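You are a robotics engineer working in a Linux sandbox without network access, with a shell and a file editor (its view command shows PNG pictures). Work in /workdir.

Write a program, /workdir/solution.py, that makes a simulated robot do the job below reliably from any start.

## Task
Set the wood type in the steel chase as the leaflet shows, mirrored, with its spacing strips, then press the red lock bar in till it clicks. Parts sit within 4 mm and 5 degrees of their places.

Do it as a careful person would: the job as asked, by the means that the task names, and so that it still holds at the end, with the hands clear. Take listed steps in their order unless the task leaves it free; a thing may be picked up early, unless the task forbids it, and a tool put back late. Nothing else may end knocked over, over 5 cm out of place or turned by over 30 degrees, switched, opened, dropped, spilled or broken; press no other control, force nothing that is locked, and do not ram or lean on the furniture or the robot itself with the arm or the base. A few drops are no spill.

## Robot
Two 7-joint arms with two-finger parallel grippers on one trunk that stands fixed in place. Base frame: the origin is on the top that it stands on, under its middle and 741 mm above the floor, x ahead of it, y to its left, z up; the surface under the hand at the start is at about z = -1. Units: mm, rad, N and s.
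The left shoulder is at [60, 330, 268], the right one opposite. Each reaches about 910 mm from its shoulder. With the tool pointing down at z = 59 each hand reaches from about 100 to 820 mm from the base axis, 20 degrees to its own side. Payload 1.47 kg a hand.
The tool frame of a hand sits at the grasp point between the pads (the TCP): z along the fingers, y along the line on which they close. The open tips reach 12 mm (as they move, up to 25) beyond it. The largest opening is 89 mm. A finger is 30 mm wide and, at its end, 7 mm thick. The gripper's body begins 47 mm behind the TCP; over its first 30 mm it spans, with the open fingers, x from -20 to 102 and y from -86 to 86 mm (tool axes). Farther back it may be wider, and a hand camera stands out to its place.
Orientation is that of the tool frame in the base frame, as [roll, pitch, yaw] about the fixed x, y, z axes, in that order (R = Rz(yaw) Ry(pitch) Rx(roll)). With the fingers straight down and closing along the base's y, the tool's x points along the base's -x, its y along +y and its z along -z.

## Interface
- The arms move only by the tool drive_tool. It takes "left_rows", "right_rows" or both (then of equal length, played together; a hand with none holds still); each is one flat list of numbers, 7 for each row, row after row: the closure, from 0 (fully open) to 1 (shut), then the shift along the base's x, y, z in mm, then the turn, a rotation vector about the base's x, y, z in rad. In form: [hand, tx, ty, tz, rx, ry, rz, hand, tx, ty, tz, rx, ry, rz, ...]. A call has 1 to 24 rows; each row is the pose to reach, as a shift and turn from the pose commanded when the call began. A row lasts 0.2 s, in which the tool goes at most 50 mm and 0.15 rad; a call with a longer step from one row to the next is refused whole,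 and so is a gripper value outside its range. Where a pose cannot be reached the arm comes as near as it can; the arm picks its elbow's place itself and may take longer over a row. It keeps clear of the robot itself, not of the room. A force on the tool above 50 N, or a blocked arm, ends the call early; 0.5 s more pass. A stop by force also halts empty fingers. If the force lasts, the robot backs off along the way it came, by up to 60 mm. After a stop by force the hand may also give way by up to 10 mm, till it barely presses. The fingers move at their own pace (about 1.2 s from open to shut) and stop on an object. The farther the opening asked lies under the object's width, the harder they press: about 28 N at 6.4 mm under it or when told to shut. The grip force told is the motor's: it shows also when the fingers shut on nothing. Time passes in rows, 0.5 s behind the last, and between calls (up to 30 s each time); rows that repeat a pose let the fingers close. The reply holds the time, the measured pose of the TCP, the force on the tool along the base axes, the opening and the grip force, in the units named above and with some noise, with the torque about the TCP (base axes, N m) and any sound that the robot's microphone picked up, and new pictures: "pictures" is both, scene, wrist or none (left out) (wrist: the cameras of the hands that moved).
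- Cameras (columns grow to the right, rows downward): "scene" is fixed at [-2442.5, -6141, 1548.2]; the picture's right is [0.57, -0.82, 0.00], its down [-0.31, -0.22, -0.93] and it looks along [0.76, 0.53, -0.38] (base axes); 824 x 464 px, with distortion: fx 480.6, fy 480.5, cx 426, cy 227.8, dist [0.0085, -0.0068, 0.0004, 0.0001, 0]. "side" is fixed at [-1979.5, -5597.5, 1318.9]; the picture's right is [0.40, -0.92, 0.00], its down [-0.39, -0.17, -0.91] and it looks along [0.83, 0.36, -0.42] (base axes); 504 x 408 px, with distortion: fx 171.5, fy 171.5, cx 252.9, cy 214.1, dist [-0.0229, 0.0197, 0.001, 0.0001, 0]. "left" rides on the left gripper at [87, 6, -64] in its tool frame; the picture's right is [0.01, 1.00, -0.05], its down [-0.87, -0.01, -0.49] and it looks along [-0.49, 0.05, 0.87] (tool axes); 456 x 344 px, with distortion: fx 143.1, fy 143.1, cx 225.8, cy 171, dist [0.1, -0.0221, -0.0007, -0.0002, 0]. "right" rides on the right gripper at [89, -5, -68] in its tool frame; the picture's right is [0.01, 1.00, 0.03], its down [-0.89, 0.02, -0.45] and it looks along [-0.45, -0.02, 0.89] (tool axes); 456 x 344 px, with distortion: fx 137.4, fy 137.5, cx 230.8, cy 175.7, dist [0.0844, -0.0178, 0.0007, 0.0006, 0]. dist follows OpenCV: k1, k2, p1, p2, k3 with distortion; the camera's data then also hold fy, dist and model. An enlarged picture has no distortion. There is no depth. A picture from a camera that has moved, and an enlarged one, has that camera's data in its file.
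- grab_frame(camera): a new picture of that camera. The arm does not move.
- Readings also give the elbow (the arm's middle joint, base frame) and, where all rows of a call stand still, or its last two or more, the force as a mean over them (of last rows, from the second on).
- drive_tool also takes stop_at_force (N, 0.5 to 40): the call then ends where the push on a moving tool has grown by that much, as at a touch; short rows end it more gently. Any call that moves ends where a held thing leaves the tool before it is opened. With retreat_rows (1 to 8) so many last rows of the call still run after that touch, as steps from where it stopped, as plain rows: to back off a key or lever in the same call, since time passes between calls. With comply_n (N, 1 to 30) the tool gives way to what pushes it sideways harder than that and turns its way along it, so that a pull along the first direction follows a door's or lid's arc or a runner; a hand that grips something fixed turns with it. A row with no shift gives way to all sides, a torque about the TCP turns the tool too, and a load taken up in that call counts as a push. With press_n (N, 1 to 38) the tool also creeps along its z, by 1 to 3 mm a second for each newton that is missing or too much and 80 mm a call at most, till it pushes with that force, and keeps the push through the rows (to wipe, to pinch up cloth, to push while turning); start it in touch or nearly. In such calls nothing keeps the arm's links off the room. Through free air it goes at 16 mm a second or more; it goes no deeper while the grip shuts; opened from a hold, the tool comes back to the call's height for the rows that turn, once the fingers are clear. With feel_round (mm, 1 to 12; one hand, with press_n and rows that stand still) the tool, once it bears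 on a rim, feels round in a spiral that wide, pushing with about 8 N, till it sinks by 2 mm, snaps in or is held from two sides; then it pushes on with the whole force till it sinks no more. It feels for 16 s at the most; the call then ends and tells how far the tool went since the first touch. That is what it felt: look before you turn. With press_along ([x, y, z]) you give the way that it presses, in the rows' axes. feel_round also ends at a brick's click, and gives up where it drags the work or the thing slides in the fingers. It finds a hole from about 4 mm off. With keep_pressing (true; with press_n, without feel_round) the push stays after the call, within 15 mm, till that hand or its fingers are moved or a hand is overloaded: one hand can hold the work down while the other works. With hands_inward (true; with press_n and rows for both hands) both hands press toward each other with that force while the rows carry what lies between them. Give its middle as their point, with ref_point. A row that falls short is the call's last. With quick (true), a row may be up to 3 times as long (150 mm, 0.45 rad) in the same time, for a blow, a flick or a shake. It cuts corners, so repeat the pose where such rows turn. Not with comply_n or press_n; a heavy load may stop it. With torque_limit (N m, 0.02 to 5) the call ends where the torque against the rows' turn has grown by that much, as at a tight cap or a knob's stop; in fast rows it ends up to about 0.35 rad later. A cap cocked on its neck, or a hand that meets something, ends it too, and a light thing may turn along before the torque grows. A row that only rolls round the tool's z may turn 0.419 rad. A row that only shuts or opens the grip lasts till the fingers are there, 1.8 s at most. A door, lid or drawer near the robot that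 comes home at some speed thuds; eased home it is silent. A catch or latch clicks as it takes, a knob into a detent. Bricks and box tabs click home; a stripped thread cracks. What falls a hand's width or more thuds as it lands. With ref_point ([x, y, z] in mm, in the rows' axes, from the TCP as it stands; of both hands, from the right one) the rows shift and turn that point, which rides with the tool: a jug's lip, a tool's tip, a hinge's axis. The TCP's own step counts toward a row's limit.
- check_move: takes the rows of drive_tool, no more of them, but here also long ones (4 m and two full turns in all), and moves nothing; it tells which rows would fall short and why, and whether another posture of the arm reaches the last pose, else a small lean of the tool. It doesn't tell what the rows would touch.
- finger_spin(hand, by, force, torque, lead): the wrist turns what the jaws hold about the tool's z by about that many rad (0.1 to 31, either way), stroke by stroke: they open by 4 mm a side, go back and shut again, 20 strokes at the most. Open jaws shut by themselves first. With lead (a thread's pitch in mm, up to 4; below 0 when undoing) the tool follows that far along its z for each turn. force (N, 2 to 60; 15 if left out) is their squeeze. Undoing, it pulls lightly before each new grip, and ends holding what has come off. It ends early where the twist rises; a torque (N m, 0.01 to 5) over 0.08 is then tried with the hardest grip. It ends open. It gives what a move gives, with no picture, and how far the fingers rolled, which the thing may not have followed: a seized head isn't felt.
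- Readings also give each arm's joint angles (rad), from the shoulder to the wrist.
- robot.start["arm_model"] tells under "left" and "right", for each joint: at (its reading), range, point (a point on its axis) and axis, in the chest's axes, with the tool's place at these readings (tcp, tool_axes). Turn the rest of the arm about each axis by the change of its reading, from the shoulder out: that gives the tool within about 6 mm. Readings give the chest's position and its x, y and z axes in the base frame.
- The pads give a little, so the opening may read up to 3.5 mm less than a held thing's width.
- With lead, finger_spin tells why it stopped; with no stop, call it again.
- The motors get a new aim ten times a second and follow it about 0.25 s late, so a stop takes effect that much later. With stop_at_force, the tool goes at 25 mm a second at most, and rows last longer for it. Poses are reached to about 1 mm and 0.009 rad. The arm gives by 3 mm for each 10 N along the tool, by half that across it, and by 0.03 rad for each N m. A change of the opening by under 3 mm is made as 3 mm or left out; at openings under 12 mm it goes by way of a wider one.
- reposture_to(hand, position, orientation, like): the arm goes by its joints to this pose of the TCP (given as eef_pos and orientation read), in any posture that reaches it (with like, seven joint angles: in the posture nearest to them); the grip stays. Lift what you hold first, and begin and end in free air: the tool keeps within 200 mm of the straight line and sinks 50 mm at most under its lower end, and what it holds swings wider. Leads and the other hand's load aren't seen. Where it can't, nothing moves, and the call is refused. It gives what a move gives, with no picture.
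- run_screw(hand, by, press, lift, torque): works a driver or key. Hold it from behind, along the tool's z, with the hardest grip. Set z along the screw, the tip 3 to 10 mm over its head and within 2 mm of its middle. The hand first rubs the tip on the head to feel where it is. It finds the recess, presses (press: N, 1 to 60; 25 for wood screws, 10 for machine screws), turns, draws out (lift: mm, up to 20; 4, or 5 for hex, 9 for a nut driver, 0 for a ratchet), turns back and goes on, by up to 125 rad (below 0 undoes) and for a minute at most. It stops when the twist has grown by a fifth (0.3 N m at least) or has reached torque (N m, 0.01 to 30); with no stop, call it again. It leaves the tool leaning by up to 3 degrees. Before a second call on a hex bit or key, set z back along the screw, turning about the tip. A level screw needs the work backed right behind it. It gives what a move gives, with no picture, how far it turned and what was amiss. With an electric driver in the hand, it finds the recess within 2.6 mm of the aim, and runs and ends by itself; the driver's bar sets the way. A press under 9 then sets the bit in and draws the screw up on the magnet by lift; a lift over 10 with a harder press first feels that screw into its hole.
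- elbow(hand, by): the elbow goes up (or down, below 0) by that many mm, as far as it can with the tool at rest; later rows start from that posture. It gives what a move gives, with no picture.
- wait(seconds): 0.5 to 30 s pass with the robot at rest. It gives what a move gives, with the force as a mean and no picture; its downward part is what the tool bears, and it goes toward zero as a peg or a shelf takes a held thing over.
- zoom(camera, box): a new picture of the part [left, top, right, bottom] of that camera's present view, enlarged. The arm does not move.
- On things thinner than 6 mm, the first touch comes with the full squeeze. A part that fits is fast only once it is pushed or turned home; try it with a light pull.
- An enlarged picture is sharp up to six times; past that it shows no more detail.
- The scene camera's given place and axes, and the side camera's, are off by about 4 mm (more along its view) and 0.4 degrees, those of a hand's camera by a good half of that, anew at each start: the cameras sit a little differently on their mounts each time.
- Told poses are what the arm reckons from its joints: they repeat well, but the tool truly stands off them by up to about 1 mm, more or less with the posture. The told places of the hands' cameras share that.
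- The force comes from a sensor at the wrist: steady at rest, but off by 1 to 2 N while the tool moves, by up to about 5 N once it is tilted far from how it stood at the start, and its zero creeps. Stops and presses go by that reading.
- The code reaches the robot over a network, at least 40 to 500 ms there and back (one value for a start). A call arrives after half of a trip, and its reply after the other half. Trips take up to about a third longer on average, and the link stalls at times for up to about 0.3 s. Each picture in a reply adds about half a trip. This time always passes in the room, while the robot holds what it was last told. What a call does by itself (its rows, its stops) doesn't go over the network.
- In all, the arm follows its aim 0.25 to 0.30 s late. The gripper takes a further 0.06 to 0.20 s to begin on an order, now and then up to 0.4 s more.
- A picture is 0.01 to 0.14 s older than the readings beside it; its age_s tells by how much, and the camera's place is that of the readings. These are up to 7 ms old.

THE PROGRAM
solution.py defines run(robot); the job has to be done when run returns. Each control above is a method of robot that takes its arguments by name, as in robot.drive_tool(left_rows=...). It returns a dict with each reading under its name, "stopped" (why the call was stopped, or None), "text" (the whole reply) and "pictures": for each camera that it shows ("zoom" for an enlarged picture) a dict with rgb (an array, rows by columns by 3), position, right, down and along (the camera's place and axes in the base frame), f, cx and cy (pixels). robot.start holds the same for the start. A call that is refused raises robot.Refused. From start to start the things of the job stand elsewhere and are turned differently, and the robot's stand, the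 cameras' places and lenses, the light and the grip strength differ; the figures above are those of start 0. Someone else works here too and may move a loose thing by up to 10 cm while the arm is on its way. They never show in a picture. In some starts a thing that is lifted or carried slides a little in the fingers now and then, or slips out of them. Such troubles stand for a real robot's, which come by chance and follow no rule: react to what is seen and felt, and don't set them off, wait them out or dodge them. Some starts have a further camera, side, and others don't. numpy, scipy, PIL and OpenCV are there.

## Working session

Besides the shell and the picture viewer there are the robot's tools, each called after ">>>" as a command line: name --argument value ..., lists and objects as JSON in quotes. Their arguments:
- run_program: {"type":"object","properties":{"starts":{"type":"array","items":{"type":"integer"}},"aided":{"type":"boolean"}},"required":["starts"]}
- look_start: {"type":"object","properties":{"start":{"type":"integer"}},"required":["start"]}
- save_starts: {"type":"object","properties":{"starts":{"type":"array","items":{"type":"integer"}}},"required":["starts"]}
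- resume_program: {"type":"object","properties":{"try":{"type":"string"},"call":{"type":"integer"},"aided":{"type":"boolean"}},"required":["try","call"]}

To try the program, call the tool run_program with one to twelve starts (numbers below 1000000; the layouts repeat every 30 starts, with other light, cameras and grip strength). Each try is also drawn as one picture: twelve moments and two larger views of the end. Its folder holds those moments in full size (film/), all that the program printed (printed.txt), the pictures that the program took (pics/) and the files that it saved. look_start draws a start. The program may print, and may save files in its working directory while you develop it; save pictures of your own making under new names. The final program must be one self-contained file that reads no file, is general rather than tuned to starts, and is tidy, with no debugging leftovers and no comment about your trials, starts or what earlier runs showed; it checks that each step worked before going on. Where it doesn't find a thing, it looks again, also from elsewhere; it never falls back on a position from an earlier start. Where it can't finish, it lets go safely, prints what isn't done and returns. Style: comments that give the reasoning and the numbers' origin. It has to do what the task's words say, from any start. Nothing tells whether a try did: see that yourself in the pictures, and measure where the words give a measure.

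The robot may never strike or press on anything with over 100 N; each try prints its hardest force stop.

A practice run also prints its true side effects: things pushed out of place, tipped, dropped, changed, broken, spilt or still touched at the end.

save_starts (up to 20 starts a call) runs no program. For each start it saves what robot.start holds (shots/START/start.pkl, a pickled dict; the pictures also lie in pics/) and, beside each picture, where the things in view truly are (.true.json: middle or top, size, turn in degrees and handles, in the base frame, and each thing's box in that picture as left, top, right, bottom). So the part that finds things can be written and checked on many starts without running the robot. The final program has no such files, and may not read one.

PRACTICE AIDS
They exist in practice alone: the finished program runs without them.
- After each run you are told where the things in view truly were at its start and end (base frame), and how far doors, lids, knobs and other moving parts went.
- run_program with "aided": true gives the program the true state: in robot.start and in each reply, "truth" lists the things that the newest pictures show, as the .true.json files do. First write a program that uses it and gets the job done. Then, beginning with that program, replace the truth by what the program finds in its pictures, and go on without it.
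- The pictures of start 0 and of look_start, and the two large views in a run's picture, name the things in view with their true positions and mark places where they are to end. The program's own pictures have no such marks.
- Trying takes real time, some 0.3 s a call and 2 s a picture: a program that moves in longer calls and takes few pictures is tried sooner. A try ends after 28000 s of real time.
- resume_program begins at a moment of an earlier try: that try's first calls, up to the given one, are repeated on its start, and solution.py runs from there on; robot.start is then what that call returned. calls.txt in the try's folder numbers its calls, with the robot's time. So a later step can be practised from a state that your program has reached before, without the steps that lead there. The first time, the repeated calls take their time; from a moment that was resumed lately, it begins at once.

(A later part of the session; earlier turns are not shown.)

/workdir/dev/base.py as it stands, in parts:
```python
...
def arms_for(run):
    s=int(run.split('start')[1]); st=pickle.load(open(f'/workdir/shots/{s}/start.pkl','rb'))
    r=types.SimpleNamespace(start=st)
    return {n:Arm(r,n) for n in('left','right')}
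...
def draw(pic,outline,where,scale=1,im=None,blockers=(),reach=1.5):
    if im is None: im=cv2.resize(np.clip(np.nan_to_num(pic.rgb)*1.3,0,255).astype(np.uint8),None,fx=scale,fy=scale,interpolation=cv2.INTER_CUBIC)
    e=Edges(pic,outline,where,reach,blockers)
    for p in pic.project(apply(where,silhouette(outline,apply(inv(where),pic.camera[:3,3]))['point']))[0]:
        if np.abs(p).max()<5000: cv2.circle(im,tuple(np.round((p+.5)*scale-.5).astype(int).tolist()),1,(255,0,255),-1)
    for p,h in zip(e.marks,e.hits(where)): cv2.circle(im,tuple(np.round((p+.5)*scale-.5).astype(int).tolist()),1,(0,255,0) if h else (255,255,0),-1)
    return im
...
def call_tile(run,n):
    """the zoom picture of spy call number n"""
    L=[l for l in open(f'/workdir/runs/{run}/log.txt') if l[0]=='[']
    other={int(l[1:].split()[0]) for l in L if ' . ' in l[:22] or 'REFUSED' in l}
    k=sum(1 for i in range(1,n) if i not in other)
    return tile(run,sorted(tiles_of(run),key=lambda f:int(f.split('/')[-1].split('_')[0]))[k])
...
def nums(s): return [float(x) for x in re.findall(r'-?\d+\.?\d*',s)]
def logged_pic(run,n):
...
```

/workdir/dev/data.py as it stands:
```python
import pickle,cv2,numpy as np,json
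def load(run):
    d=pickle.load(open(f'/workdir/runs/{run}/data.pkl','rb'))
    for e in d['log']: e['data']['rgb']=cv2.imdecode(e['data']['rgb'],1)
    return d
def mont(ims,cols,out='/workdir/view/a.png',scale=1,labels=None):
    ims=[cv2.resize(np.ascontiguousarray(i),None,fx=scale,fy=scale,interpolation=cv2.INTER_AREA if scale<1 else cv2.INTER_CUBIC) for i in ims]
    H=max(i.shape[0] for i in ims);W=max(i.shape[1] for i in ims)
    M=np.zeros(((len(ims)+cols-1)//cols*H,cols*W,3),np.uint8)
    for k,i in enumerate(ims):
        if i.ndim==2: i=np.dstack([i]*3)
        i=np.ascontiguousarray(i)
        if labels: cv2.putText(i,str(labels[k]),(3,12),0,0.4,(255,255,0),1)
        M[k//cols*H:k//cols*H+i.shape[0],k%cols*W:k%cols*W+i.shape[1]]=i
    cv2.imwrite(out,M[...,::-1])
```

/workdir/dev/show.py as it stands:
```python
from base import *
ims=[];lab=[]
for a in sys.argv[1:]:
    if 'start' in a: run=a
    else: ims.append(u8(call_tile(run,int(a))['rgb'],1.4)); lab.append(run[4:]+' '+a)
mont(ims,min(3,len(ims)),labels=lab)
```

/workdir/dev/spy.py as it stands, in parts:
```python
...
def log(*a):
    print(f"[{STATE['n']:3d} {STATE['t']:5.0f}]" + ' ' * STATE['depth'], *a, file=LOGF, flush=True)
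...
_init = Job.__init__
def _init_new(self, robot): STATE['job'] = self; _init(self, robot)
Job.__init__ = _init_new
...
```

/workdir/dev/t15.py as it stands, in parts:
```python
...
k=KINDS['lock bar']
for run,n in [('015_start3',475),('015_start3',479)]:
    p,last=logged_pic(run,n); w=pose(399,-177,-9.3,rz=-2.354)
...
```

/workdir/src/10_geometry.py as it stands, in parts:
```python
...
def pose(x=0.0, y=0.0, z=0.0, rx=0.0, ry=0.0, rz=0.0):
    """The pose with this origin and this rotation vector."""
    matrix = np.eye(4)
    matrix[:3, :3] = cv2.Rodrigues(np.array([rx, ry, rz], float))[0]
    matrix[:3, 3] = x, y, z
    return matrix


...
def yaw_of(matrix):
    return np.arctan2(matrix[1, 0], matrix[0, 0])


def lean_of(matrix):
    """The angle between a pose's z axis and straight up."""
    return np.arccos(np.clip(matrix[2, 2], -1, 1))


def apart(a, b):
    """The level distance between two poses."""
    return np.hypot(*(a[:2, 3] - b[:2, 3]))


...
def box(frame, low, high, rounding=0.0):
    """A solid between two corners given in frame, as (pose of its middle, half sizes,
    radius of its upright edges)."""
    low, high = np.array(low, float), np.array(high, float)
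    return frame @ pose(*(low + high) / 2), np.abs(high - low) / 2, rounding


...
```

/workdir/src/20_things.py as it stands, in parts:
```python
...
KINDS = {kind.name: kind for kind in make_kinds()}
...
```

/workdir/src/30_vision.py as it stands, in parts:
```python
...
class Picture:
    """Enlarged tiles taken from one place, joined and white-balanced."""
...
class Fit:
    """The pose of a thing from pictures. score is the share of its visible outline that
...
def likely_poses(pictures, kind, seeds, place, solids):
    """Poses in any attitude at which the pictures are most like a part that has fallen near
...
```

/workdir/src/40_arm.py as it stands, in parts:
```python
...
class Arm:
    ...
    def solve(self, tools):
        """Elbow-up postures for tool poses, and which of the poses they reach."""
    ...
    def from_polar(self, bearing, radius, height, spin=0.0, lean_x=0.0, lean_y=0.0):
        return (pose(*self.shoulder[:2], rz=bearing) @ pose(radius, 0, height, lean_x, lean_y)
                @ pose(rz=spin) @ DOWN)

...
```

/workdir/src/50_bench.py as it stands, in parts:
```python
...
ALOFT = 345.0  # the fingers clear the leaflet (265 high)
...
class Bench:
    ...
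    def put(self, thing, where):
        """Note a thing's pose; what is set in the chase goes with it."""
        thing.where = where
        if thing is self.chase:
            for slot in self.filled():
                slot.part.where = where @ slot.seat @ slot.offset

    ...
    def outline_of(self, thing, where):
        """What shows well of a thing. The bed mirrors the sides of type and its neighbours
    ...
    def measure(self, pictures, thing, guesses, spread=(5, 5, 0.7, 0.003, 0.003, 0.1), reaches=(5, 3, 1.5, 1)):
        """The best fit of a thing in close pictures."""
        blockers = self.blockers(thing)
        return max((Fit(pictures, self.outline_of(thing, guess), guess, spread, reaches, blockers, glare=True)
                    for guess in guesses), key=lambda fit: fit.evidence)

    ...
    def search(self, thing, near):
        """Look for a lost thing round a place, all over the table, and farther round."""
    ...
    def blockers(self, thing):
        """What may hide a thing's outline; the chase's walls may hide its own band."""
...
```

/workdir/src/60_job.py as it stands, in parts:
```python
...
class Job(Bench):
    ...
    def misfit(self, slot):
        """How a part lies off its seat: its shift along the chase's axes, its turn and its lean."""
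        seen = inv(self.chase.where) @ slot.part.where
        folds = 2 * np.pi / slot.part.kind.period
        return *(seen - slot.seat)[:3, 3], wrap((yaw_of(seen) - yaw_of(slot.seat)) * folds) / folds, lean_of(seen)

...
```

```bash
cd /workdir/dev && sed -i 's/e=Edges(pic,outline,where,reach,blockers)/e=Edges(pic,pic.visible(outline,where,blockers),where,reach,True)/' base.py && cat > t16.py <<'EOF'
from base import *
import time
run='015_start3'
res={}
for run in ('015_start3','015_start7','015_start12','015_start2'):
  for l in open(f'/workdir/runs/{run}/log.txt'):
    if ' sight ' in l[:22] and 'TROUBLE' not in l and 'MISFIT' not in l and 'chase' not in l and 'err' in l:
        n=int(l[1:].split()[0]); name=l[11:l.index('[',11)].strip()[8:]; v=nums(l[l.index('[',11):]); e=nums(l[l.index('err'):])
        true=pose(*(np.array(v[:3])-e[:3]),rz=v[5]/1000-np.radians(e[3]))
        pic,last=logged_pic(run,n)
        out=[]
        for g in (False,True):
            f=Fit([pic],KINDS[name].outline,true@pose(1.5,-1,rz=0.01),(5,5,.7,.003,.003,.1),(5,3,1.5,1),glare=g)
            out+=[f.score,f.weakest,apart(f.where,true),f.where[2,3]-true[2,3]]
        res.setdefault(name,[]).append(out)
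for k,v in res.items():
    v=np.array(v); print(k.ljust(12),len(v),'min score',v[:,[0,4]].min(0),'weak',v[:,[1,5]].min(0),'err',v[:,[2,6]].max(0),'z',v[:,[3,7]].mean(0))
EOF
python t16.py
cat > t17.py <<'EOF'
from base import *
import time
run='015_start3'
p,last=logged_pic(run,490); a=p.arm
pics=[Picture([call_tile(run,n),call_tile(run,n+1)],a) for n in (489,492)]
for name in ('A','T'):
    t=time.time(); kind=KINDS[name]; place=pose(250,-200,-9)
    P=likely_poses(pics,kind,[place],place,[box(pose(),(-2000,-2000,-200),(2000,2000,-9))])
    print(name,time.time()-t)
    for g in P[:4]:
        f=Fit(pics,kind.outline,g,(5,5,5,.1,.1,.1),(4,2.5,1.5,1),glare=True); print(f.where[:3,3],np.degrees([yaw_of(f.where),lean_of(f.where)]),round(f.score,2),f.evidence,round(f.seen,2))
EOF
python t17.py
```

```text
green strip  5 min score [0.91 1.  ] weak [0.6 1. ] err [1.74 1.79] z [0.21 0.17]
brown strip  7 min score [0.93 0.93] weak [0.5 0.5] err [0.93 0.93] z [0.03 0.03]
Y            5 min score [0.99 0.99] weak [0.98 0.98] err [0.48 0.48] z [0.1 0.1]
R            11 min score [0.96 0.99] weak [0.58 0.98] err [1.58 1.58] z [0.16 0.16]
U            5 min score [1. 1.] weak [1. 1.] err [1.14 1.14] z [0.37 0.36]
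C            6 min score [0.93 0.92] weak [0.5  0.42] err [0.67 0.67] z [0.33 0.34]
star         3 min score [0.93 0.93] weak [0.86 0.86] err [1.22 1.22] z [-0.21 -0.21]
K            4 min score [0.95 0.99] weak [0.5  0.98] err [0.76 0.76] z [0.19 0.19]
E            9 min score [0.96 1.  ] weak [0.55 1.  ] err [1.03 1.03] z [0.23 0.22]
W            2 min score [0.97 0.98] weak [0.95 0.97] err [0.71 0.71] z [0.43 0.43]
lock bar     5 min score [0.82 0.82] weak [0.33 0.33] err [1.86 1.89] z [0.08 0.07]
A 0.69394850730896
[ 174.19 -102.7     7.97] [-163.91   79.01] 0.25 -92 1.0
[ 262.83 -236.88   -7.95] [-72.81   1.1 ] 0.77 78 1.0
[159.59 -80.07  -3.1 ] [-175.46   31.32] 0.23 -144 1.0
[163.37 -88.88   3.47] [100.81  41.05] 0.27 -124 1.0
T 0.4964025020599365
[296.84 -66.14   9.46] [167.79  36.58] 0.35 -68 1.0
[297.19 -64.54   4.86] [-12.45  43.05] 0.34 -72 1.0
[295.03 -85.46   1.01] [-2.41 34.41] 0.3 -86 0.96
[295.93 -88.1   -4.06] [179.95  37.48] 0.24 -100 0.88
```

>>> run_program --starts '[0,1,2,3,5,6,7,8]' --aided true

```text
start 0: the program ran to its end; ended at 499 s after 253 calls; force stops 0; side effects: none; picture: runs/018_start0/film.png
truly, at the start (base frame, mm): steel chase middle [280.0, -153.0, 7.0], turned -176.0 degrees; green spacing strip middle [425.0, 66.0, 5.0], turned 160.0 degrees; brown spacing strip middle [265.0, 178.0, 5.0], turned 67.0 degrees; brown spacing strip middle [254.0, -640.0, 5.0], turned 160.0 degrees; wood letter c middle [200.0, -405.0, 11.0], turned 136.0 degrees; wood letter u middle [467.0, 192.0, 11.0], turned -28.0 degrees; wood letter r middle [373.0, 217.0, 11.0], turned 130.0 degrees; wood letter r middle [446.0, -175.0, 11.0], turned 53.0 degrees; wood letter y middle [440.0, 349.0, 11.0], turned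 126.0 degrees; wood letter e middle [293.0, -493.0, 11.0], turned 156.0 degrees; wood letter k middle [399.0, -301.0, 11.0], turned -137.0 degrees; star block middle [283.0, 40.0, 11.0], turned 7.0 degrees; lock bar middle [472.0, -505.0, 10.0], turned 153.0 degrees; wood letter t middle [376.0, -358.0, 11.0], turned -120.0 degrees; leaflet middle [612.0, -93.0, 132.0], turned -87.0 degrees; wood letter a middle [299.0, -297.0, 11.0], turned -109.0 degrees
truly, at the end (base frame, mm): steel chase middle [280.0, -153.0, 7.0], turned -176.0 degrees; green spacing strip middle [359.0, -148.0, 9.0], turned -176.0 degrees; brown spacing strip middle [275.0, -218.0, 9.0], turned -176.0 degrees; brown spacing strip middle [254.0, -640.0, 5.0], turned 160.0 degrees; wood letter c middle [103.0, -146.0, 11.0], turned -135.0 degrees; wood letter u middle [236.0, -190.0, 15.0], turned -176.0 degrees; wood letter r middle [268.0, -188.0, 15.0], turned -176.0 degrees; wood letter r middle [300.0, -186.0, 15.0], turned -176.0 degrees; wood letter y middle [334.0, -183.0, 15.0], turned -176.0 degrees; wood letter e middle [293.0, -493.0, 11.0], turned 156.0 degrees; wood letter k middle [399.0, -301.0, 11.0], turned -137.0 degrees; star block middle [283.0, 40.0, 11.0], turned 7.0 degrees; lock bar middle [472.0, -505.0, 10.0], turned 153.0 degrees
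Giving up: there is no free place from which the C can be set. Still to do: set the C, set the brown strip, set the star, set the K, set the E, set the E, set the W, set the lock bar, lock the forme.
set 6 real 565 cpu 51

start 1: the program ran to its end; ended at 1010 s after 572 calls; force stops 1, the hardest at 50 N; side effects: none; picture: runs/018_start1/film.png
truly, at the start (base frame, mm): steel chase middle [258.0, -138.0, 0.0], turned -16.0 degrees; green spacing strip middle [269.0, -488.0, -2.0], turned -114.0 degrees; brown spacing strip middle [347.0, 56.0, -2.0], turned -111.0 degrees; brown spacing strip middle [416.0, 63.0, -2.0], turned -107.0 degrees; wood letter c middle [333.0, -404.0, 3.0], turned 86.0 degrees; wood letter u middle [223.0, 247.0, 3.0], turned -82.0 degrees; wood letter r middle [210.0, 33.0, 3.0], turned 85.0 degrees; wood letter r middle [108.0, -29.0, 3.0], turned 90.0 degrees; wood letter y middle [180.0, 109.0, 3.0], turned -155.0 degrees; wood letter w middle [65.0, 156.0, 3.0], turned 143.0 degrees; wood letter e middle [325.0, 273.0, 3.0], turned 72.0 degrees; wood letter e middle [41.0, -242.0, 3.0], turned -116.0 degrees; wood letter k middle [413.0, 229.0, 3.0], turned -33.0 degrees; star block middle [130.0, -500.0, 3.0], turned 56.0 degrees; lock bar middle [258.0, -627.0, 2.0], turned -80.0 degrees; leaflet middle [572.0, -157.0, 124.0], turned -104.0 degrees
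truly, at the end (base frame, mm): steel chase middle [258.0, -137.0, 0.0], turned -16.0 degrees; green spacing strip middle [182.0, -115.0, 2.0], turned 164.0 degrees; brown spacing strip middle [286.0, -78.0, 2.0], turned 164.0 degrees; brown spacing strip middle [269.0, -138.0, 2.0], turned 164.0 degrees; wood letter c middle [339.0, -125.0, 7.0], turned -16.0 degrees; wood letter u middle [311.0, -117.0, 7.0], turned -16.0 degrees; wood letter r middle [251.0, -100.0, 7.0], turned -16.0 degrees; wood letter r middle [282.0, -109.0, 7.0], turned -16.0 degrees; wood letter y middle [218.0, -91.0, 7.0], turned -16.0 degrees; wood letter w middle [65.0, 156.0, 3.0], turned 143.0 degrees; wood letter e middle [325.0, 273.0, 3.0], turned 72.0 degrees; wood letter e middle [41.0, -242.0, 3.0], turned -116.0 degrees; wood letter k middle [413.0, 229.0, 3.0], turned -33.0 degrees; star block middle [130.0, -500.0, 3.0], turned 56.0 degrees; lock bar middle [258.0, -627.0, 2.0], turned -80.0 degrees
Trying again: the brown strip had to be looked for.
Trying again: no hand can get at the brown strip.
Trying again: no hand can get at the brown strip.
Trying again: no hand can get at the brown strip.
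Trying again: no hand can get at the brown strip.
Trying again: no hand can get at the brown strip.
Trying again: no hand can get at the brown strip.
Trying again: no hand can get at the brown strip.
Trying again: no hand can get at the brown strip.
Trying again: no hand can get at the brown strip.
Trying again: no hand can get at the brown strip.
Trying again: no hand can get at the brown strip.
Trying again: no hand can get at the brown strip.
Trying again: no hand can get at the brown strip.
Trying again: no hand can get at the brown strip.
Trying again: no hand can get at the brown strip.
Trying again: no hand can get at the brown strip.
Trying again: no hand can get at the brown strip.
Trying again: no hand can get at the brown strip.
Trying again: no hand can get at the brown strip.
Trying again: no hand can get at the brown strip.
Trying again: no hand can get at the brown strip.
Trying again: no hand can get at the brown strip.
Trying again: no hand can get at the brown strip.
Trying again: no hand can get at the brown strip.
Trying again: no hand can get at the brown strip.
Trying again: no hand can get at the brown strip.
Giving up: the brown strip could not be set. Still to do: set the brown strip, set the star, set the K, set the E, set the E, set the W, set the lock bar, lock the forme.
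set 7 real 1025 cpu 98

start 2: the program ran to its end; ended at 1048 s after 512 calls; force stops 0; side effects: none; picture: runs/018_start2/film.png
truly, at the start (base frame, mm): steel chase middle [288.0, 72.0, -1.0], turned -92.0 degrees; green spacing strip middle [508.0, -241.0, -3.0], turned -23.0 degrees; brown spacing strip middle [359.0, 488.0, -3.0], turned -3.0 degrees; brown spacing strip middle [355.0, 242.0, -3.0], turned -1.0 degrees; wood letter r middle [514.0, -391.0, 3.0], turned 96.0 degrees; wood letter r middle [356.0, -158.0, 3.0], turned 108.0 degrees; wood letter y middle [361.0, 314.0, 3.0], turned 77.0 degrees; wood letter e middle [301.0, -253.0, 3.0], turned -90.0 degrees; wood letter e middle [449.0, -108.0, 3.0], turned 18.0 degrees; wood letter k middle [247.0, 323.0, 3.0], turned 73.0 degrees; lock bar middle [356.0, -377.0, 2.0], turned 58.0 degrees; leaflet middle [595.0, 79.0, 124.0], turned -76.0 degrees; red poster ink tin middle [614.0, 378.0, 21.0], turned -146.0 degrees; navy poster ink tin middle [553.0, 533.0, 21.0], turned -137.0 degrees; wood letter t middle [404.0, -239.0, 3.0], turned -105.0 degrees; wood letter a middle [277.0, -177.0, 3.0], turned -44.0 degrees
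truly, at the end (base frame, mm): steel chase middle [288.0, 72.0, -1.0], turned -92.0 degrees; green spacing strip middle [290.0, 152.0, 1.0], turned -92.0 degrees; brown spacing strip middle [290.0, 62.0, 1.0], turned 88.0 degrees; brown spacing strip middle [352.0, 60.0, 1.0], turned -92.0 degrees; wood letter c middle [319.0, -3.0, 7.0], turned -92.0 degrees; wood letter u middle [320.0, 26.0, 7.0], turned -92.0 degrees; wood letter r middle [321.0, 57.0, 7.0], turned -92.0 degrees; wood letter r middle [322.0, 89.0, 7.0], turned -92.0 degrees; wood letter y middle [323.0, 123.0, 7.0], turned -92.0 degrees; wood letter w middle [257.0, 5.0, 7.0], turned -92.0 degrees; wood letter e middle [258.0, 40.0, 7.0], turned -92.0 degrees; wood letter e middle [259.0, 65.0, 7.0], turned -92.0 degrees; wood letter k middle [260.0, 94.0, 7.0], turned -92.0 degrees; star block middle [261.0, 127.0, 7.0], turned -92.0 degrees; lock bar middle [225.0, 64.0, 6.0], turned -92.0 degrees
Trying again: the R slipped out of the fingers.
Trying again: the star slipped out of the fingers.
The forme is set, and the lock bar has clicked.
set 14 real 1017 cpu 52

start 3: the program ran to its end; ended at 835 s after 423 calls; force stops 0; side effects: none; picture: runs/018_start3/film.png
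truly, at the start (base frame, mm): steel chase middle [241.0, -45.0, -1.0], turned 171.0 degrees; green spacing strip middle [269.0, 427.0, -3.0], turned 130.0 degrees; brown spacing strip middle [538.0, 267.0, -3.0], turned -99.0 degrees; brown spacing strip middle [393.0, -245.0, -3.0], turned -86.0 degrees; wood letter c middle [430.0, 314.0, 2.0], turned -31.0 degrees; wood letter u middle [134.0, -164.0, 2.0], turned 157.0 degrees; wood letter r middle [278.0, 237.0, 2.0], turned 20.0 degrees; wood letter r middle [419.0, 229.0, 2.0], turned 37.0 degrees; wood letter y middle [404.0, 71.0, 2.0], turned -91.0 degrees; wood letter w middle [463.0, -142.0, 2.0], turned -36.0 degrees; wood letter e middle [312.0, -516.0, 2.0], turned 50.0 degrees; wood letter e middle [266.0, -380.0, 2.0], turned 15.0 degrees; wood letter k middle [165.0, 165.0, 2.0], turned -140.0 degrees; star block middle [286.0, 172.0, 2.0], turned -120.0 degrees; leaflet middle [638.0, -159.0, 123.0], turned -99.0 degrees; wood letter t middle [324.0, -296.0, 2.0], turned -101.0 degrees
truly, at the end (base frame, mm): steel chase middle [242.0, -45.0, -1.0], turned 171.0 degrees; green spacing strip middle [320.0, -58.0, 1.0], turned 171.0 degrees; brown spacing strip middle [232.0, -46.0, 1.0], turned 171.0 degrees; brown spacing strip middle [222.0, -107.0, 1.0], turned 171.0 degrees; wood letter c middle [162.0, -67.0, 6.0], turned 171.0 degrees; wood letter u middle [192.0, -71.0, 6.0], turned 171.0 degrees; wood letter r middle [254.0, -81.0, 6.0], turned 171.0 degrees; wood letter r middle [222.0, -76.0, 6.0], turned 171.0 degrees; wood letter y middle [288.0, -87.0, 6.0], turned 171.0 degrees; wood letter w middle [180.0, -7.0, 6.0], turned 171.0 degrees; wood letter e middle [214.0,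 -12.0, 6.0], turned 171.0 degrees; wood letter e middle [238.0, -16.0, 6.0], turned 171.0 degrees; wood letter k middle [267.0, -20.0, 6.0], turned 171.0 degrees; star block middle [299.0, -26.0, 6.0], turned -9.0 degrees; lock bar middle [241.0, 18.0, 5.0], turned 171.0 degrees
The forme is set, and the lock bar has clicked.
set 14 real 849 cpu 47

start 5: the program ran to its end; ended at 431 s after 251 calls; force stops 0; side effects: none; picture: runs/018_start5/film.png
truly, at the start (base frame, mm): steel chase middle [273.0, 139.0, 4.0], turned 86.0 degrees; green spacing strip middle [548.0, -137.0, 2.0], turned -82.0 degrees; brown spacing strip middle [475.0, 519.0, 2.0], turned 58.0 degrees; brown spacing strip middle [357.0, 598.0, 2.0], turned 69.0 degrees; wood letter c middle [277.0, 308.0, 8.0], turned -96.0 degrees; wood letter u middle [288.0, 399.0, 8.0], turned 2.0 degrees; wood letter r middle [463.0, 166.0, 8.0], turned -160.0 degrees; wood letter r middle [365.0, 328.0, 8.0], turned -128.0 degrees; wood letter y middle [387.0, 488.0, 8.0], turned -84.0 degrees; wood letter w middle [124.0, 26.0, 8.0], turned 86.0 degrees; wood letter e middle [392.0, -194.0, 8.0], turned 73.0 degrees; wood letter e middle [308.0, -185.0, 8.0], turned 11.0 degrees; wood letter k middle [275.0, -277.0, 8.0], turned 7.0 degrees; star block middle [403.0, -20.0, 8.0], turned -161.0 degrees; lock bar middle [317.0, -395.0, 7.0], turned -56.0 degrees; leaflet middle [660.0, 135.0, 129.0], turned -87.0 degrees
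truly, at the end (base frame, mm): steel chase middle [273.0, 139.0, 4.0], turned 86.0 degrees; green spacing strip middle [267.0, 60.0, 6.0], turned 86.0 degrees; brown spacing strip middle [209.0, 153.0, 6.0], turned -94.0 degrees; brown spacing strip middle [357.0, 598.0, 2.0], turned 69.0 degrees; wood letter c middle [281.0, 307.0, 8.0], turned -96.0 degrees; wood letter u middle [242.0, 187.0, 12.0], turned 86.0 degrees; wood letter r middle [238.0, 124.0, 12.0], turned 86.0 degrees; wood letter r middle [240.0, 156.0, 12.0], turned 86.0 degrees; wood letter y middle [236.0, 90.0, 12.0], turned 86.0 degrees; wood letter w middle [124.0, 26.0, 8.0], turned 86.0 degrees; wood letter e middle [392.0, -194.0, 8.0], turned 73.0 degrees; wood letter e middle [308.0, -185.0, 8.0], turned 11.0 degrees; wood letter k middle [275.0, -277.0, 8.0], turned 7.0 degrees; star block middle [403.0, -20.0, 8.0], turned -161.0 degrees; lock bar middle [317.0, -395.0, 7.0], turned -56.0 degrees
Trying again: the brown strip had to be looked for.
Giving up: there is no free place from which the C can be set. Still to do: set the C, set the brown strip, set the star, set the K, set the E, set the E, set the W, set the lock bar, lock the forme.
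set 6 real 523 cpu 55

start 6: the program ran to its end; ended at 963 s after 558 calls; force stops 0; side effects: none; picture: runs/018_start6/film.png
truly, at the start (base frame, mm): steel chase middle [231.0, 79.0, 3.0], turned -92.0 degrees; green spacing strip middle [472.0, -98.0, 1.0], turned -2.0 degrees; brown spacing strip middle [590.0, 384.0, 1.0], turned -135.0 degrees; brown spacing strip middle [230.0, 304.0, 1.0], turned 105.0 degrees; wood letter u middle [380.0, 369.0, 7.0], turned -125.0 degrees; wood letter r middle [428.0, 239.0, 7.0], turned 30.0 degrees; wood letter r middle [250.0, -477.0, 7.0], turned 108.0 degrees; wood letter y middle [469.0, 84.0, 7.0], turned 22.0 degrees; wood letter w middle [166.0, -315.0, 7.0], turned 148.0 degrees; wood letter e middle [516.0, 171.0, 7.0], turned 58.0 degrees; wood letter k middle [115.0, -115.0, 7.0], turned 21.0 degrees; star block middle [377.0, 500.0, 7.0], turned -110.0 degrees; lock bar middle [292.0, -356.0, 6.0], turned 46.0 degrees; leaflet middle [655.0, 40.0, 128.0], turned -100.0 degrees; wood letter t middle [370.0, -185.0, 7.0], turned -114.0 degrees; wood letter a middle [297.0, -139.0, 7.0], turned -109.0 degrees
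truly, at the end (base frame, mm): steel chase middle [231.0, 79.0, 3.0], turned -92.0 degrees; green spacing strip middle [235.0, 159.0, 5.0], turned -92.0 degrees; brown spacing strip middle [234.0, 70.0, 5.0], turned 88.0 degrees; brown spacing strip middle [296.0, 66.0, 5.0], turned -92.0 degrees; wood letter c middle [262.0, 2.0, 11.0], turned -92.0 degrees; wood letter u middle [263.0, 32.0, 11.0], turned -92.0 degrees; wood letter r middle [266.0, 96.0, 11.0], turned -92.0 degrees; wood letter r middle [264.0, 63.0, 11.0], turned -92.0 degrees; wood letter y middle [267.0, 130.0, 11.0], turned -92.0 degrees; wood letter w middle [200.0, 14.0, 11.0], turned -92.0 degrees; wood letter e middle [202.0, 48.0, 11.0], turned -92.0 degrees; wood letter e middle [203.0, 72.0, 11.0], turned -92.0 degrees; wood letter k middle [204.0, 101.0, 11.0], turned -92.0 degrees; star block middle [205.0, 134.0, 11.0], turned -92.0 degrees; lock bar middle [168.0, 71.0, 10.0], turned -92.0 degrees
Trying again: the C caught on something.
Trying again: the W lies otherwise than it seemed.
Trying again: the right arm fell short of a pose.
Trying again: the right arm fell short of a pose.
Trying again: the right arm fell short of a pose.
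Trying again: the right arm fell short of a pose.
Trying again: the right arm has no clear way.
Trying again: the right arm has no clear way.
Trying again: the right arm has no clear way.
The forme is set, and the lock bar has clicked.
set 14 real 951 cpu 48

start 7: the program ran to its end; ended at 804 s after 575 calls; force stops 0; side effects: none; picture: runs/018_start7/film.png
truly, at the start (base frame, mm): steel chase middle [308.0, 168.0, 6.0], turned -104.0 degrees; green spacing strip middle [282.0, 631.0, 4.0], turned -117.0 degrees; brown spacing strip middle [476.0, 356.0, 4.0], turned -117.0 degrees; brown spacing strip middle [507.0, -138.0, 4.0], turned -27.0 degrees; wood letter c middle [265.0, 412.0, 10.0], turned 129.0 degrees; wood letter u middle [497.0, 232.0, 10.0], turned 3.0 degrees; wood letter r middle [373.0, -266.0, 10.0], turned 164.0 degrees; wood letter y middle [226.0, 331.0, 10.0], turned 154.0 degrees; wood letter w middle [432.0, 548.0, 10.0], turned -83.0 degrees; wood letter e middle [472.0, 78.0, 10.0], turned 153.0 degrees; wood letter e middle [476.0, -31.0, 10.0], turned -19.0 degrees; star block middle [328.0, 320.0, 10.0], turned 175.0 degrees; lock bar middle [203.0, -316.0, 9.0], turned 130.0 degrees; leaflet middle [649.0, 92.0, 131.0], turned -100.0 degrees; wood letter a middle [255.0, -103.0, 10.0], turned -68.0 degrees; wood letter t middle [335.0, -210.0, 10.0], turned -42.0 degrees
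truly, at the end (base frame, mm): steel chase middle [308.0, 168.0, 6.0], turned -104.0 degrees; green spacing strip middle [327.0, 245.0, 8.0], turned 76.0 degrees; brown spacing strip middle [369.0, 142.0, 8.0], turned 76.0 degrees; wood letter c middle [323.0, 87.0, 14.0], turned -104.0 degrees; wood letter u middle [330.0, 116.0, 14.0], turned -104.0 degrees; wood letter r middle [345.0, 177.0, 14.0], turned -104.0 degrees; wood letter r middle [338.0, 146.0, 14.0], turned -104.0 degrees; wood letter y middle [353.0, 210.0, 14.0], turned -104.0 degrees; wood letter w middle [432.0, 548.0, 10.0], turned -83.0 degrees; wood letter e middle [472.0, 78.0, 10.0], turned 153.0 degrees; wood letter e middle [476.0, -31.0, 10.0], turned -19.0 degrees; star block middle [328.0, 320.0, 10.0], turned 175.0 degrees; lock bar middle [203.0, -316.0, 9.0], turned 130.0 degrees
Trying again: the chase had to be looked for.
Trying again: the R slipped out of the fingers.
Trying again: the brown strip had to be looked for.
Trying again: no hand can get at the brown strip.
Trying again: no hand can get at the brown strip.
Trying again: no hand can get at the brown strip.
Trying again: no hand can get at the brown strip.
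Trying again: no hand can get at the brown strip.
Trying again: no hand can get at the brown strip.
Trying again: no hand can get at the brown strip.
Trying again: no hand can get at the brown strip.
Trying again: no hand can get at the brown strip.
Trying again: no hand can get at the brown strip.
Trying again: no hand can get at the brown strip.
Trying again: no hand can get at the brown strip.
Trying again: no hand can get at the brown strip.
Trying again: no hand can get at the brown strip.
Trying again: no hand can get at the brown strip.
Trying again: no hand can get at the brown strip.
Trying again: no hand can get at the brown strip.
Trying again: no hand can get at the brown strip.
Trying again: no hand can get at the brown strip.
Trying again: no hand can get at the brown strip.
Trying again: no hand can get at the brown strip.
Trying again: no hand can get at the brown strip.
Trying again: no hand can get at the brown strip.
Trying again: no hand can get at the brown strip.
Trying again: no hand can get at the brown strip.
Trying again: no hand can get at the brown strip.
Giving up: the brown strip could not be set. Still to do: set the brown strip, set the star, set the K, set the E, set the E, set the W, set the lock bar, lock the forme.
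set 7 real 881 cpu 95

start 8: the program ran to its end; ended at 1053 s after 528 calls; force stops 0; side effects: none; picture: runs/018_start8/film.png
truly, at the start (base frame, mm): steel chase middle [321.0, 85.0, 0.0], turned -84.0 degrees; green spacing strip middle [315.0, 372.0, -2.0], turned 4.0 degrees; brown spacing strip middle [156.0, 513.0, -2.0], turned -11.0 degrees; brown spacing strip middle [357.0, -278.0, -2.0], turned -37.0 degrees; wood letter c middle [406.0, -89.0, 3.0], turned -171.0 degrees; wood letter u middle [534.0, -283.0, 3.0], turned 91.0 degrees; wood letter r middle [94.0, 89.0, 3.0], turned -51.0 degrees; wood letter r middle [-5.0, 240.0, 3.0], turned 100.0 degrees; wood letter y middle [349.0, -74.0, 3.0], turned 173.0 degrees; wood letter w middle [482.0, 385.0, 3.0], turned 68.0 degrees; wood letter e middle [306.0, 233.0, 3.0], turned -117.0 degrees; wood letter e middle [444.0, 181.0, 3.0], turned -61.0 degrees; wood letter k middle [246.0, 334.0, 3.0], turned 106.0 degrees; star block middle [190.0, -147.0, 3.0], turned 9.0 degrees; lock bar middle [319.0, -468.0, 2.0], turned 167.0 degrees; leaflet middle [624.0, 56.0, 124.0], turned -82.0 degrees
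truly, at the end (base frame, mm): steel chase middle [321.0, 85.0, 0.0], turned -84.0 degrees; green spacing strip middle [313.0, 165.0, 2.0], turned 96.0 degrees; brown spacing strip middle [325.0, 76.0, 2.0], turned -84.0 degrees; brown spacing strip middle [386.0, 82.0, 2.0], turned -84.0 degrees; wood letter c middle [362.0, 14.0, 7.0], turned -84.0 degrees; wood letter u middle [359.0, 44.0, 7.0], turned -84.0 degrees; wood letter r middle [353.0, 106.0, 7.0], turned -84.0 degrees; wood letter r middle [356.0, 75.0, 7.0], turned -84.0 degrees; wood letter y middle [349.0, 140.0, 7.0], turned -84.0 degrees; wood letter w middle [300.0, 16.0, 7.0], turned -84.0 degrees; wood letter e middle [294.0, 74.0, 7.0], turned -84.0 degrees; wood letter e middle [296.0, 50.0, 7.0], turned -84.0 degrees; wood letter k middle [291.0, 103.0, 7.0], turned -84.0 degrees; star block middle [287.0, 136.0, 7.0], turned -84.0 degrees; lock bar middle [260.0, 69.0, 6.0], turned -84.0 degrees
Trying again: the green strip had to be looked for.
Trying again: the brown strip slipped out of the fingers.
Trying again: the star slipped out of the fingers.
Trying again: the lock bar slipped out of the fingers.
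The forme is set, and the lock bar has clicked.
set 14 real 1030 cpu 53
```

```bash
cd /workdir && export W=170; dev/lg 018_start0 | grep -A12 'pick C' | head -15; echo; dev/lg 018_start5 | grep -A12 'pick C' | grep -v '\. drive' | head -8; echo; dev/lg 018_start1 | grep -B14 -m1 'TROUBLE sight the brown'; dev/lg 018_start1 | grep -B2 -A1 '50 N\|above' | head; echo;  dev/lg 018_start7 | grep -B5 -m1 'TROUBLE sight the brown'; dev/lg 018_start7 | grep -B6 -m1 'TROUBLE sight the chase'; dev/lg 018_start5 | grep -B7 -m1 'TROUBLE sight the brown'; dev/lg 018_start8 | grep -B7 -m1 'TROUBLE sight the green'
```

```text
[209 389] pick C
[209 389] grip right tilt 0.3 width 42.0 gap 55.0 [0 0 6]
[209 389] park left
[217 407] . drive r 2 [211.4 -413.9 74.4] F [-0.9 0.5 0.1] gap 55.3 
[218 407] sight r C [199.32 -404.87 -0.15] [1. -0. 2362.] score 0.97 weak 0.69 seen 1.00 err [-0.67 0.13 0.35] -0.7deg tilt 0 
[219 413] . drive r 20 [204.2 -410.4 33.2] F [-0.9 0.5 0.3] gap 55.3 
[220 415] . drive r 2 [204.2 -410.4 33.3] F [-0.8 0.5 0.3] gap 42.0 
[221 417] . drive r 5 [209.6 -415.2 75.2] F [-0.7 -0.2 0.2] gap 42.0 
[222 417] held C tips [-1.1 -0.43 10.99] axis [261.05 -0.77] yaw -1 score 0.93 weak 0.54 seen 0.71 err [-1.47 0.2 0.14] 0.4deg tilt 0
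[222 417] set_aside right
[224 420] held C tips [-1.42 -0.17 11.33] axis [272.94 -2.37] yaw -2 score 0.92 weak 0.55 seen 0.86 err [-1.02 -0.61 -0.19] 0.1deg tilt 2
[225 425] . drive r 18 [232.6 -300.2 34.4] F [-1. 0.7 -0.1] gap 42.0 
[226 426] . drive r 2 [232.7 -300.2 34.4] F [-0.9 0.4 0. ] gap 53.9 
--
[227 428] pick C

[239 392] pick C
[239 392] grip left tilt 0.15 width 28.0 gap 41.0 [0 0 6]
[242 397] sight l C [276.35 307.6 -2.99] [-1. 1. -1669.] score 0.98 weak 0.96 seen 1.00 err [-0.64 -0.4 0.51] 0.4deg tilt 0 
[246 405] held C tips [-0.27 0.36 8.95] axis [2.16 -128.02] yaw 992 score 0.99 weak 0.99 seen 0.83 err [-1.32 -0.32 -0.04] 0.7deg tilt 0
[246 405] set_aside left
[246 405] TROUBLE set_aside there is no free place from which the C can be set
[246 405] stand_down
[246 405] set_aside left

[260 532] search brown strip 
[260 532] inspect brown strip 
[269 544] recognised; missing ['brown strip']
[269 544] inspected brown strip False NONE lean 2.23 score 0.60 ev 42 seen 0.96 err [5.65 -2.23 11.2 ] 0.0deg tilt 0
[269 544] survey
[269 544] park right
[293 575] park left
[317 606] recognised; missing ['brown strip']
[317 606] inspect brown strip 
[326 622] recognised; missing ['brown strip']
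[326 622] inspected brown strip False NONE lean 2.25 score 0.59 ev 26 seen 0.68 err [-0.16 -0.32 10.38] 0.0deg tilt 0
[326 622] inspect brown strip 
[335 636] recognised; missing []
[335 636] inspected brown strip True [286.65 -75.95 2.8 ] [553. -80. -268.] lean 2.58 score 0.63 ev 40 seen 0.66 err [-0.23 -1. 5.89] 0.2deg tilt 0
[335 636] TROUBLE sight the brown strip had to be looked for
[63 124] sight r chase [260.64 -136.73 -10.37] [2. -2. -284.] score 1.00 weak 1.00 seen 1.00 err [2.62 1.25 -2.37] -0.2deg tilt 0 
[64 130] . drive r 18 [257.4 -139.1 31.5] F [0. 0.2 0.1] gap 0.0 
[65 136] . drive r 24 [257.2 -138.8 20.6] F [0.2 -0.1 0. ] gap 1.6 stopped in row 24: the force on the tool passed its limit at 50 N (the readings are from after the stop
[66 137] . wait r 0 [257.4 -138.6 20.5] F [-0.1 0.2 1. ] gap 0.0 

[328 541] sight l chase [308.42 167.61 -0.5 ] [-5. -3. -1811.] score 0.93 weak 0.53 seen 0.91 err [0.43 -0.35 1.5 ] 0.3deg tilt 0 
[329 541] search brown strip 
[329 541] inspect brown strip 
[338 550] recognised; missing []
[338 550] inspected brown strip True [363.67 143.82 15.27] [782. 616. 1221.] lean 2.21 score 0.61 ev 41 seen 0.89 err [-0.66 0.67 10.87] -0.0deg tilt 0
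[338 550] TROUBLE sight the brown strip had to be looked for
[158 259] held Y tips [0.34 0.29 13.21] axis [7.29 0.13] yaw 1 score 1.00 weak 1.00 seen 0.82 err [0.5 -0.02 0.71] 0.2deg tilt 0
[158 259] set_in left Y
[160 265] search chase 
[160 265] inspect chase 
[169 273] recognised; missing []
[169 273] inspected chase True [308.28 167.39 -1.46] [-0. -0. -1818.] lean 0.01 score 0.92 ev 247 seen 0.73 err [0.28 -0.61 1.62] -0.1deg tilt 0
[169 273] TROUBLE sight the chase had to be looked for
[134 218] search brown strip 
[134 218] inspect brown strip 
[143 227] recognised; missing []
[143 227] inspected brown strip False [222.9 73.78 12.29] [-128. 108. 1498.] lean 0.15 score 1.00 ev 197 seen 0.96 err [-0.15 -0.31 0.23] -0.1deg tilt 9
[143 227] inspect brown strip 
[152 236] recognised; missing []
[152 236] inspected brown strip True [222.57 74.09 12.71] [-163. -96. -1641.] lean 0.17 score 0.93 ev 204 seen 0.96 err [-0.15 0.05 0.62] -0.1deg tilt 9
[152 236] TROUBLE sight the brown strip had to be looked for
[91 188] search green strip 
[91 188] inspect green strip 
[100 200] recognised; missing []
[100 200] inspected green strip False [377.2 424.6 -8.06] [0. 0. 1653.] lean 0.02 score 0.99 ev 225 seen 0.96 err [0.2 0.6 -0.17] -0.3deg tilt 0
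[100 200] inspect green strip 
[109 214] recognised; missing []
[109 214] inspected green strip True [377.13 424.43 -8.06] [0. 0. -1488.] lean 0.01 score 1.00 ev 231 seen 0.96 err [0.13 0.43 -0.29] -0.3deg tilt 0
[109 214] TROUBLE sight the green strip had to be looked for
```

```bash
cd /workdir && grep -h -o 'passed its limit at [0-9]* N' runs/*/log.txt runs/*/printed.txt | sort | uniq -c; cat runs/016_start7/log.txt; export W=170; dev/lg 018_start5 118 134; dev/lg 018_start0 227 260 | grep -v '\. drive'; cd dev; python show.py 018_start1 260 018_start7 329 160
```

```text
      4 passed its limit at 50 N
left 560 1.39 [ 161. -221.] room [1.16] (row 1: the arm would meet the other arm; short by 6.0 mm and 0.017 rad; no clear posture 
left 620 1.31 [ 220. -269.] room [0.34] (row 2: the arm would meet the other arm; short by 9.0 mm and 0.017 rad; no clear posture 
left 660 1.31 [ 230. -308.] room [0.42] (row 2: the arm would meet the other arm; short by 11.0 mm and 0.017 rad; no clear posture
left 700 1.31 [ 240. -346.] room [1.65] (row 2: the arm would meet the other arm; short by 6.0 mm and 0.0 rad; no clear posture re
right 560 1.39 [161. 221.] room [0.68] (row 1: the arm would meet the other arm; short by 6.0 mm and 0.017 rad; no clear posture 
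right 620 1.31 [220. 269.] room [0.27] (row 2: the arm would meet the other arm; short by 9.0 mm and 0.017 rad; no clear posture 
right 660 1.31 [230. 308.] room [0.] (row 2: the arm would meet the other arm; short by 12.0 mm and 0.017 rad; no clear posture
right 700 1.31 [240. 346.] room [-0.51] (row 2: the arm would meet the other arm; short by 6.0 mm and 0.0 rad; no clear posture re
[120 199] . drive l 2 [475. 517.8 66.7] F [0. -0.1 -0.1] gap 32.8 
[121 199] sight l brown strip [475.5 518.97 -3.86] [1. -1. 1012.] score 1.00 weak 1.00 seen 0.93 err [0.49 -0.04 0.14] 0.0deg tilt 0 
[122 204] . drive l 19 [475.2 519.2 24.5] F [0. -0.1 -0.1] gap 32.8 
[123 206] . drive l 2 [475.1 519.2 24.4] F [0.2 -0.1 0. ] gap 19.9 
[124 208] . drive l 5 [475.5 519.4 66.8] F [0.2 0.1 -0.6] gap 19.9 
[125 208] held brown strip tips [0. 0. 3.01] axis [0. -0.] yaw -0 score 0.18 weak 0.00 seen 0.48 err [41.51 66.34 -0.2 ] -0.2deg tilt 0
[125 208] set_in left brown strip
[128 211] sight l chase [272.61 139.78 -3.13] [-1. -1. 1500.] score 0.95 weak 0.79 seen 0.71 err [-0.4 0.77 0.87] -0.1deg tilt 0 
[129 211] held brown strip tips [0. 0. 3.01] axis [0. -0.] yaw -0 score 0.51 weak 0.36 seen 0.48 err [6.1 78.63 4.03] -0.3deg tilt 3
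[130 216] . drive l 18 [228.6 152.5 31. ] F [0.3 0.1 3.1] gap 19.9 
[131 217] . drive l 2 [228.2 152.9 29.3] F [0.1 0.1 -0.2] gap 26.9 
[132 218] . drive l 5 [227.9 152.7 72.4] F [0. 0.2 0. ] gap 26.9 
[133 218] sight l chase [272.83 139.81 -3.11] [1. -1. 1501.] score 0.90 weak 0.76 seen 0.77 err [-0.17 0.81 0.89] -0.0deg tilt 0 
[134 218] search brown strip 
[134 218] inspect brown strip 
[227 428] pick C
[227 428] grip right tilt 0.3 width 42.0 gap 55.0 [0 0 6]
[230 431] sight r C [226.1 -300.22 -0.61] [1. 0. 3136.] score 0.98 weak 0.97 seen 1.00 err [0.11 -0.22 -0.11] -0.3deg tilt 0 
[234 440] held C tips [-0.53 -0.25 10.64] axis [268.85 -0.87] yaw -4 score 0.98 weak 0.85 seen 0.70 err [-1.44 -0.68 -0.17] 0.5deg tilt 0
[234 440] set_aside right
[237 444] held C tips [-0.43 -0.29 10.84] axis [268.01 -2.67] yaw -4 score 0.97 weak 0.77 seen 0.83 err [-0.08 -1.25 0.58] 0.2deg tilt 1
[240 453] pick C
[240 453] grip right tilt 0.15 width 42.0 gap 55.0 [0 0 6]
[243 459] sight r C [100.31 -148.8 -0.27] [1. 1. -2355.] score 0.97 weak 0.96 seen 0.89 err [-0.7 0.2 0.23] 0.1deg tilt 0 
[247 468] held C tips [0.23 0.25 8. ] axis [187.46 2.82] yaw 6 score 0.93 weak 0.54 seen 0.76 err [-0.16 0.44 0.89] -0.3deg tilt 0
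[247 468] set_aside right
[247 468] TROUBLE set_aside there is no free place from which the C can be set
[247 468] stand_down
[247 468] set_aside right
[247 468] TROUBLE set_aside there is no free place from which the C can be set
[250 490] park right
[253 498] real 565 cpu 51
```

View /workdir/view/a.png

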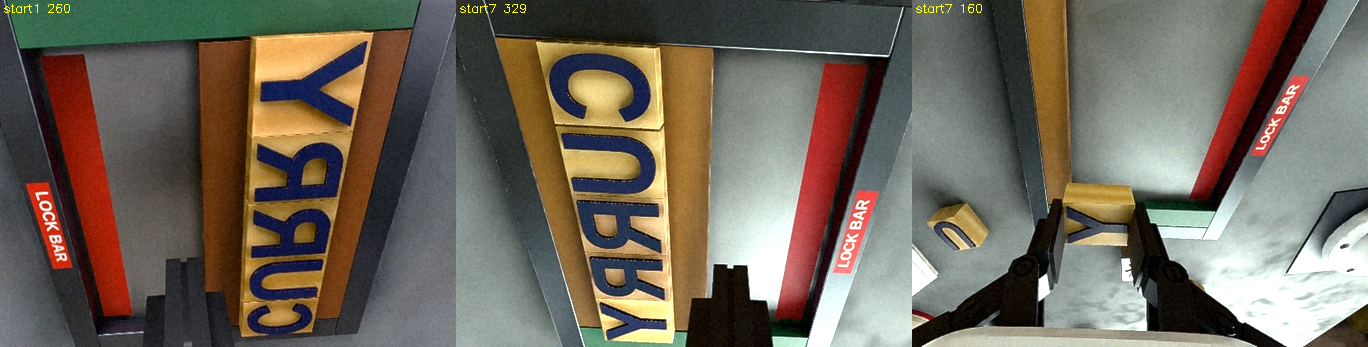

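```bash
cd /workdir/dev && cat >> base.py <<'EOF'
def job_at(run,n):
    """the job's state and pictures at the look_round that ended with call n"""
    d=pickle.load(open(f'/workdir/runs/{run}/round{n}.pkl','rb')); s=int(run.split('start')[1])
    f=f'/workdir/runs/{run}/start.pkl'
    st=pickle.load(open(f if glob.glob(f) else f'/workdir/shots/{s}/start.pkl','rb'))
    J=Job(types.SimpleNamespace(start=st)); a=J.arms[d['arm']=='right']; J.busy=a
    for b in J.arms:
        b.table=d['table']; b.tool=b.aim=b.from_polar(b.side*1.9,380,ALOFT,b.side*np.pi/2); b.joints=b.solve(b.tool)[0][0]
    a.mount_error=d['error']; a.gap=d['gap']
    for t,w in zip(J.things,d['wheres']): t.where=w
    for x,(i,o) in zip(J.slots,d['slots']): x.part=None if i is None else J.things[i]; x.offset=o
    L=[l for l in open(f'/workdir/runs/{run}/log.txt') if l[0]=='[']
    other={int(l[1:].split()[0]) for l in L if ' . ' in l[:22] or 'REFUSED' in l}
    Z=[i for i in range(1,n+1) if i not in other][-2*d['count']:]
    pics=[Picture([call_tile(run,i),call_tile(run,j)],a) for i,j in zip(Z[::2],Z[1::2])]
    return J,pics,d
def showfit(J,pic,thing,f,scale=1): return draw(pic,J.outline_of(thing,f.where),f.where,scale,blockers=J.blockers(thing))
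EOF
sed -i "s/def _init_new(self, robot): STATE/def _init_new(self, robot): pickle.dump({k: ({c: p for c, p in v.items() if c in ('left', 'right')} if k == 'pictures' else v) for k, v in robot.start.items()}, open('start.pkl', 'wb')); STATE/" spy.py
sed -i "s#s=int(run.split('start')\[1\]); st=pickle.load(open(f'/workdir/shots/{s}/start.pkl','rb'))#s=int(run.split('start')[1]); f=f'/workdir/runs/{run}/start.pkl'; st=pickle.load(open(f if glob.glob(f) else f'/workdir/shots/{s}/start.pkl','rb'))#" base.py
python - <<'EOF'
from base import *
ims=[]
for run,n,r,which in (('018_start1',260,269,7),('018_start7',329,338,7),('018_start7',160,169,None)):
    J,pics,d=job_at(run,r); th=J.slots[which].part if which else J.chase; J.put(th,d['place'])
    pic=Picture([call_tile(run,n)],J.busy)
    for reaches in((2.5,1.5,1),(5,3,1.5,1)):
        f=J.measure([pic],th,[d['place']],reaches=reaches); print(f.score,f.weakest,f.seen,f.evidence,f.change)
    if which: print(J.misfit(J.slots[which]))
    ims.append(showfit(J,pic,th,f))
mont(ims,3)
EOF
cd ..; grep -h ' held ' runs/018*/log.txt | python -c "
import sys,re,collections
D=collections.defaultdict(list)
for l in sys.stdin:
    m=re.search(r'held (.*) tips.*score (\S+) weak (\S+)',l)
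    if m: D[m[1] if len(m[1])>1 else 'letter'].append((float(m[2]),float(m[3])))
for k,v in D.items(): print(k,len(v),sorted(a for a,b in v)[:8],sorted(b for a,b in v)[:8])"
```

```text
0.15 0.15 0.036585365853658534 3 [ 0.08  0.    0.   -0.   -0.    0.01]
0.15 0.15 0.036585365853658534 3 [ 0.07  0.    0.   -0.   -0.    0.01]
(np.float64(0.788919612566076), np.float64(-0.023656950620498662), np.float64(-1.0482192546206455), np.float64(-0.0019341279188402893), np.float64(0.003724764431950506))
0.2 0.2 0.04878048780487805 4 [ 0.24 -0.   -0.01 -0.   -0.   -0.01]
0.2 0.2 0.04878048780487805 4 [ 0.24 -0.   -0.01 -0.   -0.   -0.  ]
(np.float64(-0.34554085809500634), np.float64(-0.165530273392676), np.float64(-1.0032323022348786), np.float64(-0.003420663152560399), np.float64(0.005218152845426508))
0.8928571428571429 0.8 0.7368421052631579 110 [-0.37 -0.69  0.21 -0.    0.    0.  ]
0.8785714285714286 0.7428571428571429 0.7368421052631579 106 [-0.4  -0.68  0.24 -0.    0.    0.  ]
green strip 16 [0.97, 1.0, 1.0, 1.0, 1.0, 1.0, 1.0, 1.0] [0.92, 1.0, 1.0, 1.0, 1.0, 1.0, 1.0, 1.0]
brown strip 33 [0.18, 0.51, 0.95, 0.95, 0.95, 0.97, 0.97, 0.97] [0.0, 0.36, 0.89, 0.89, 0.92, 0.92, 0.93, 0.94]
letter 158 [0.82, 0.82, 0.82, 0.83, 0.84, 0.84, 0.87, 0.89] [0.3, 0.31, 0.31, 0.33, 0.38, 0.38, 0.46, 0.5]
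star 14 [0.81, 0.88, 0.93, 0.93, 0.94, 0.94, 0.95, 0.96] [0.23, 0.77, 0.85, 0.9, 0.9, 0.92, 0.92, 0.92]
lock bar 18 [0.69, 0.69, 0.74, 0.74, 0.79, 0.81, 0.82, 0.82] [0.39, 0.39, 0.47, 0.5, 0.58, 0.58, 0.59, 0.63]
```

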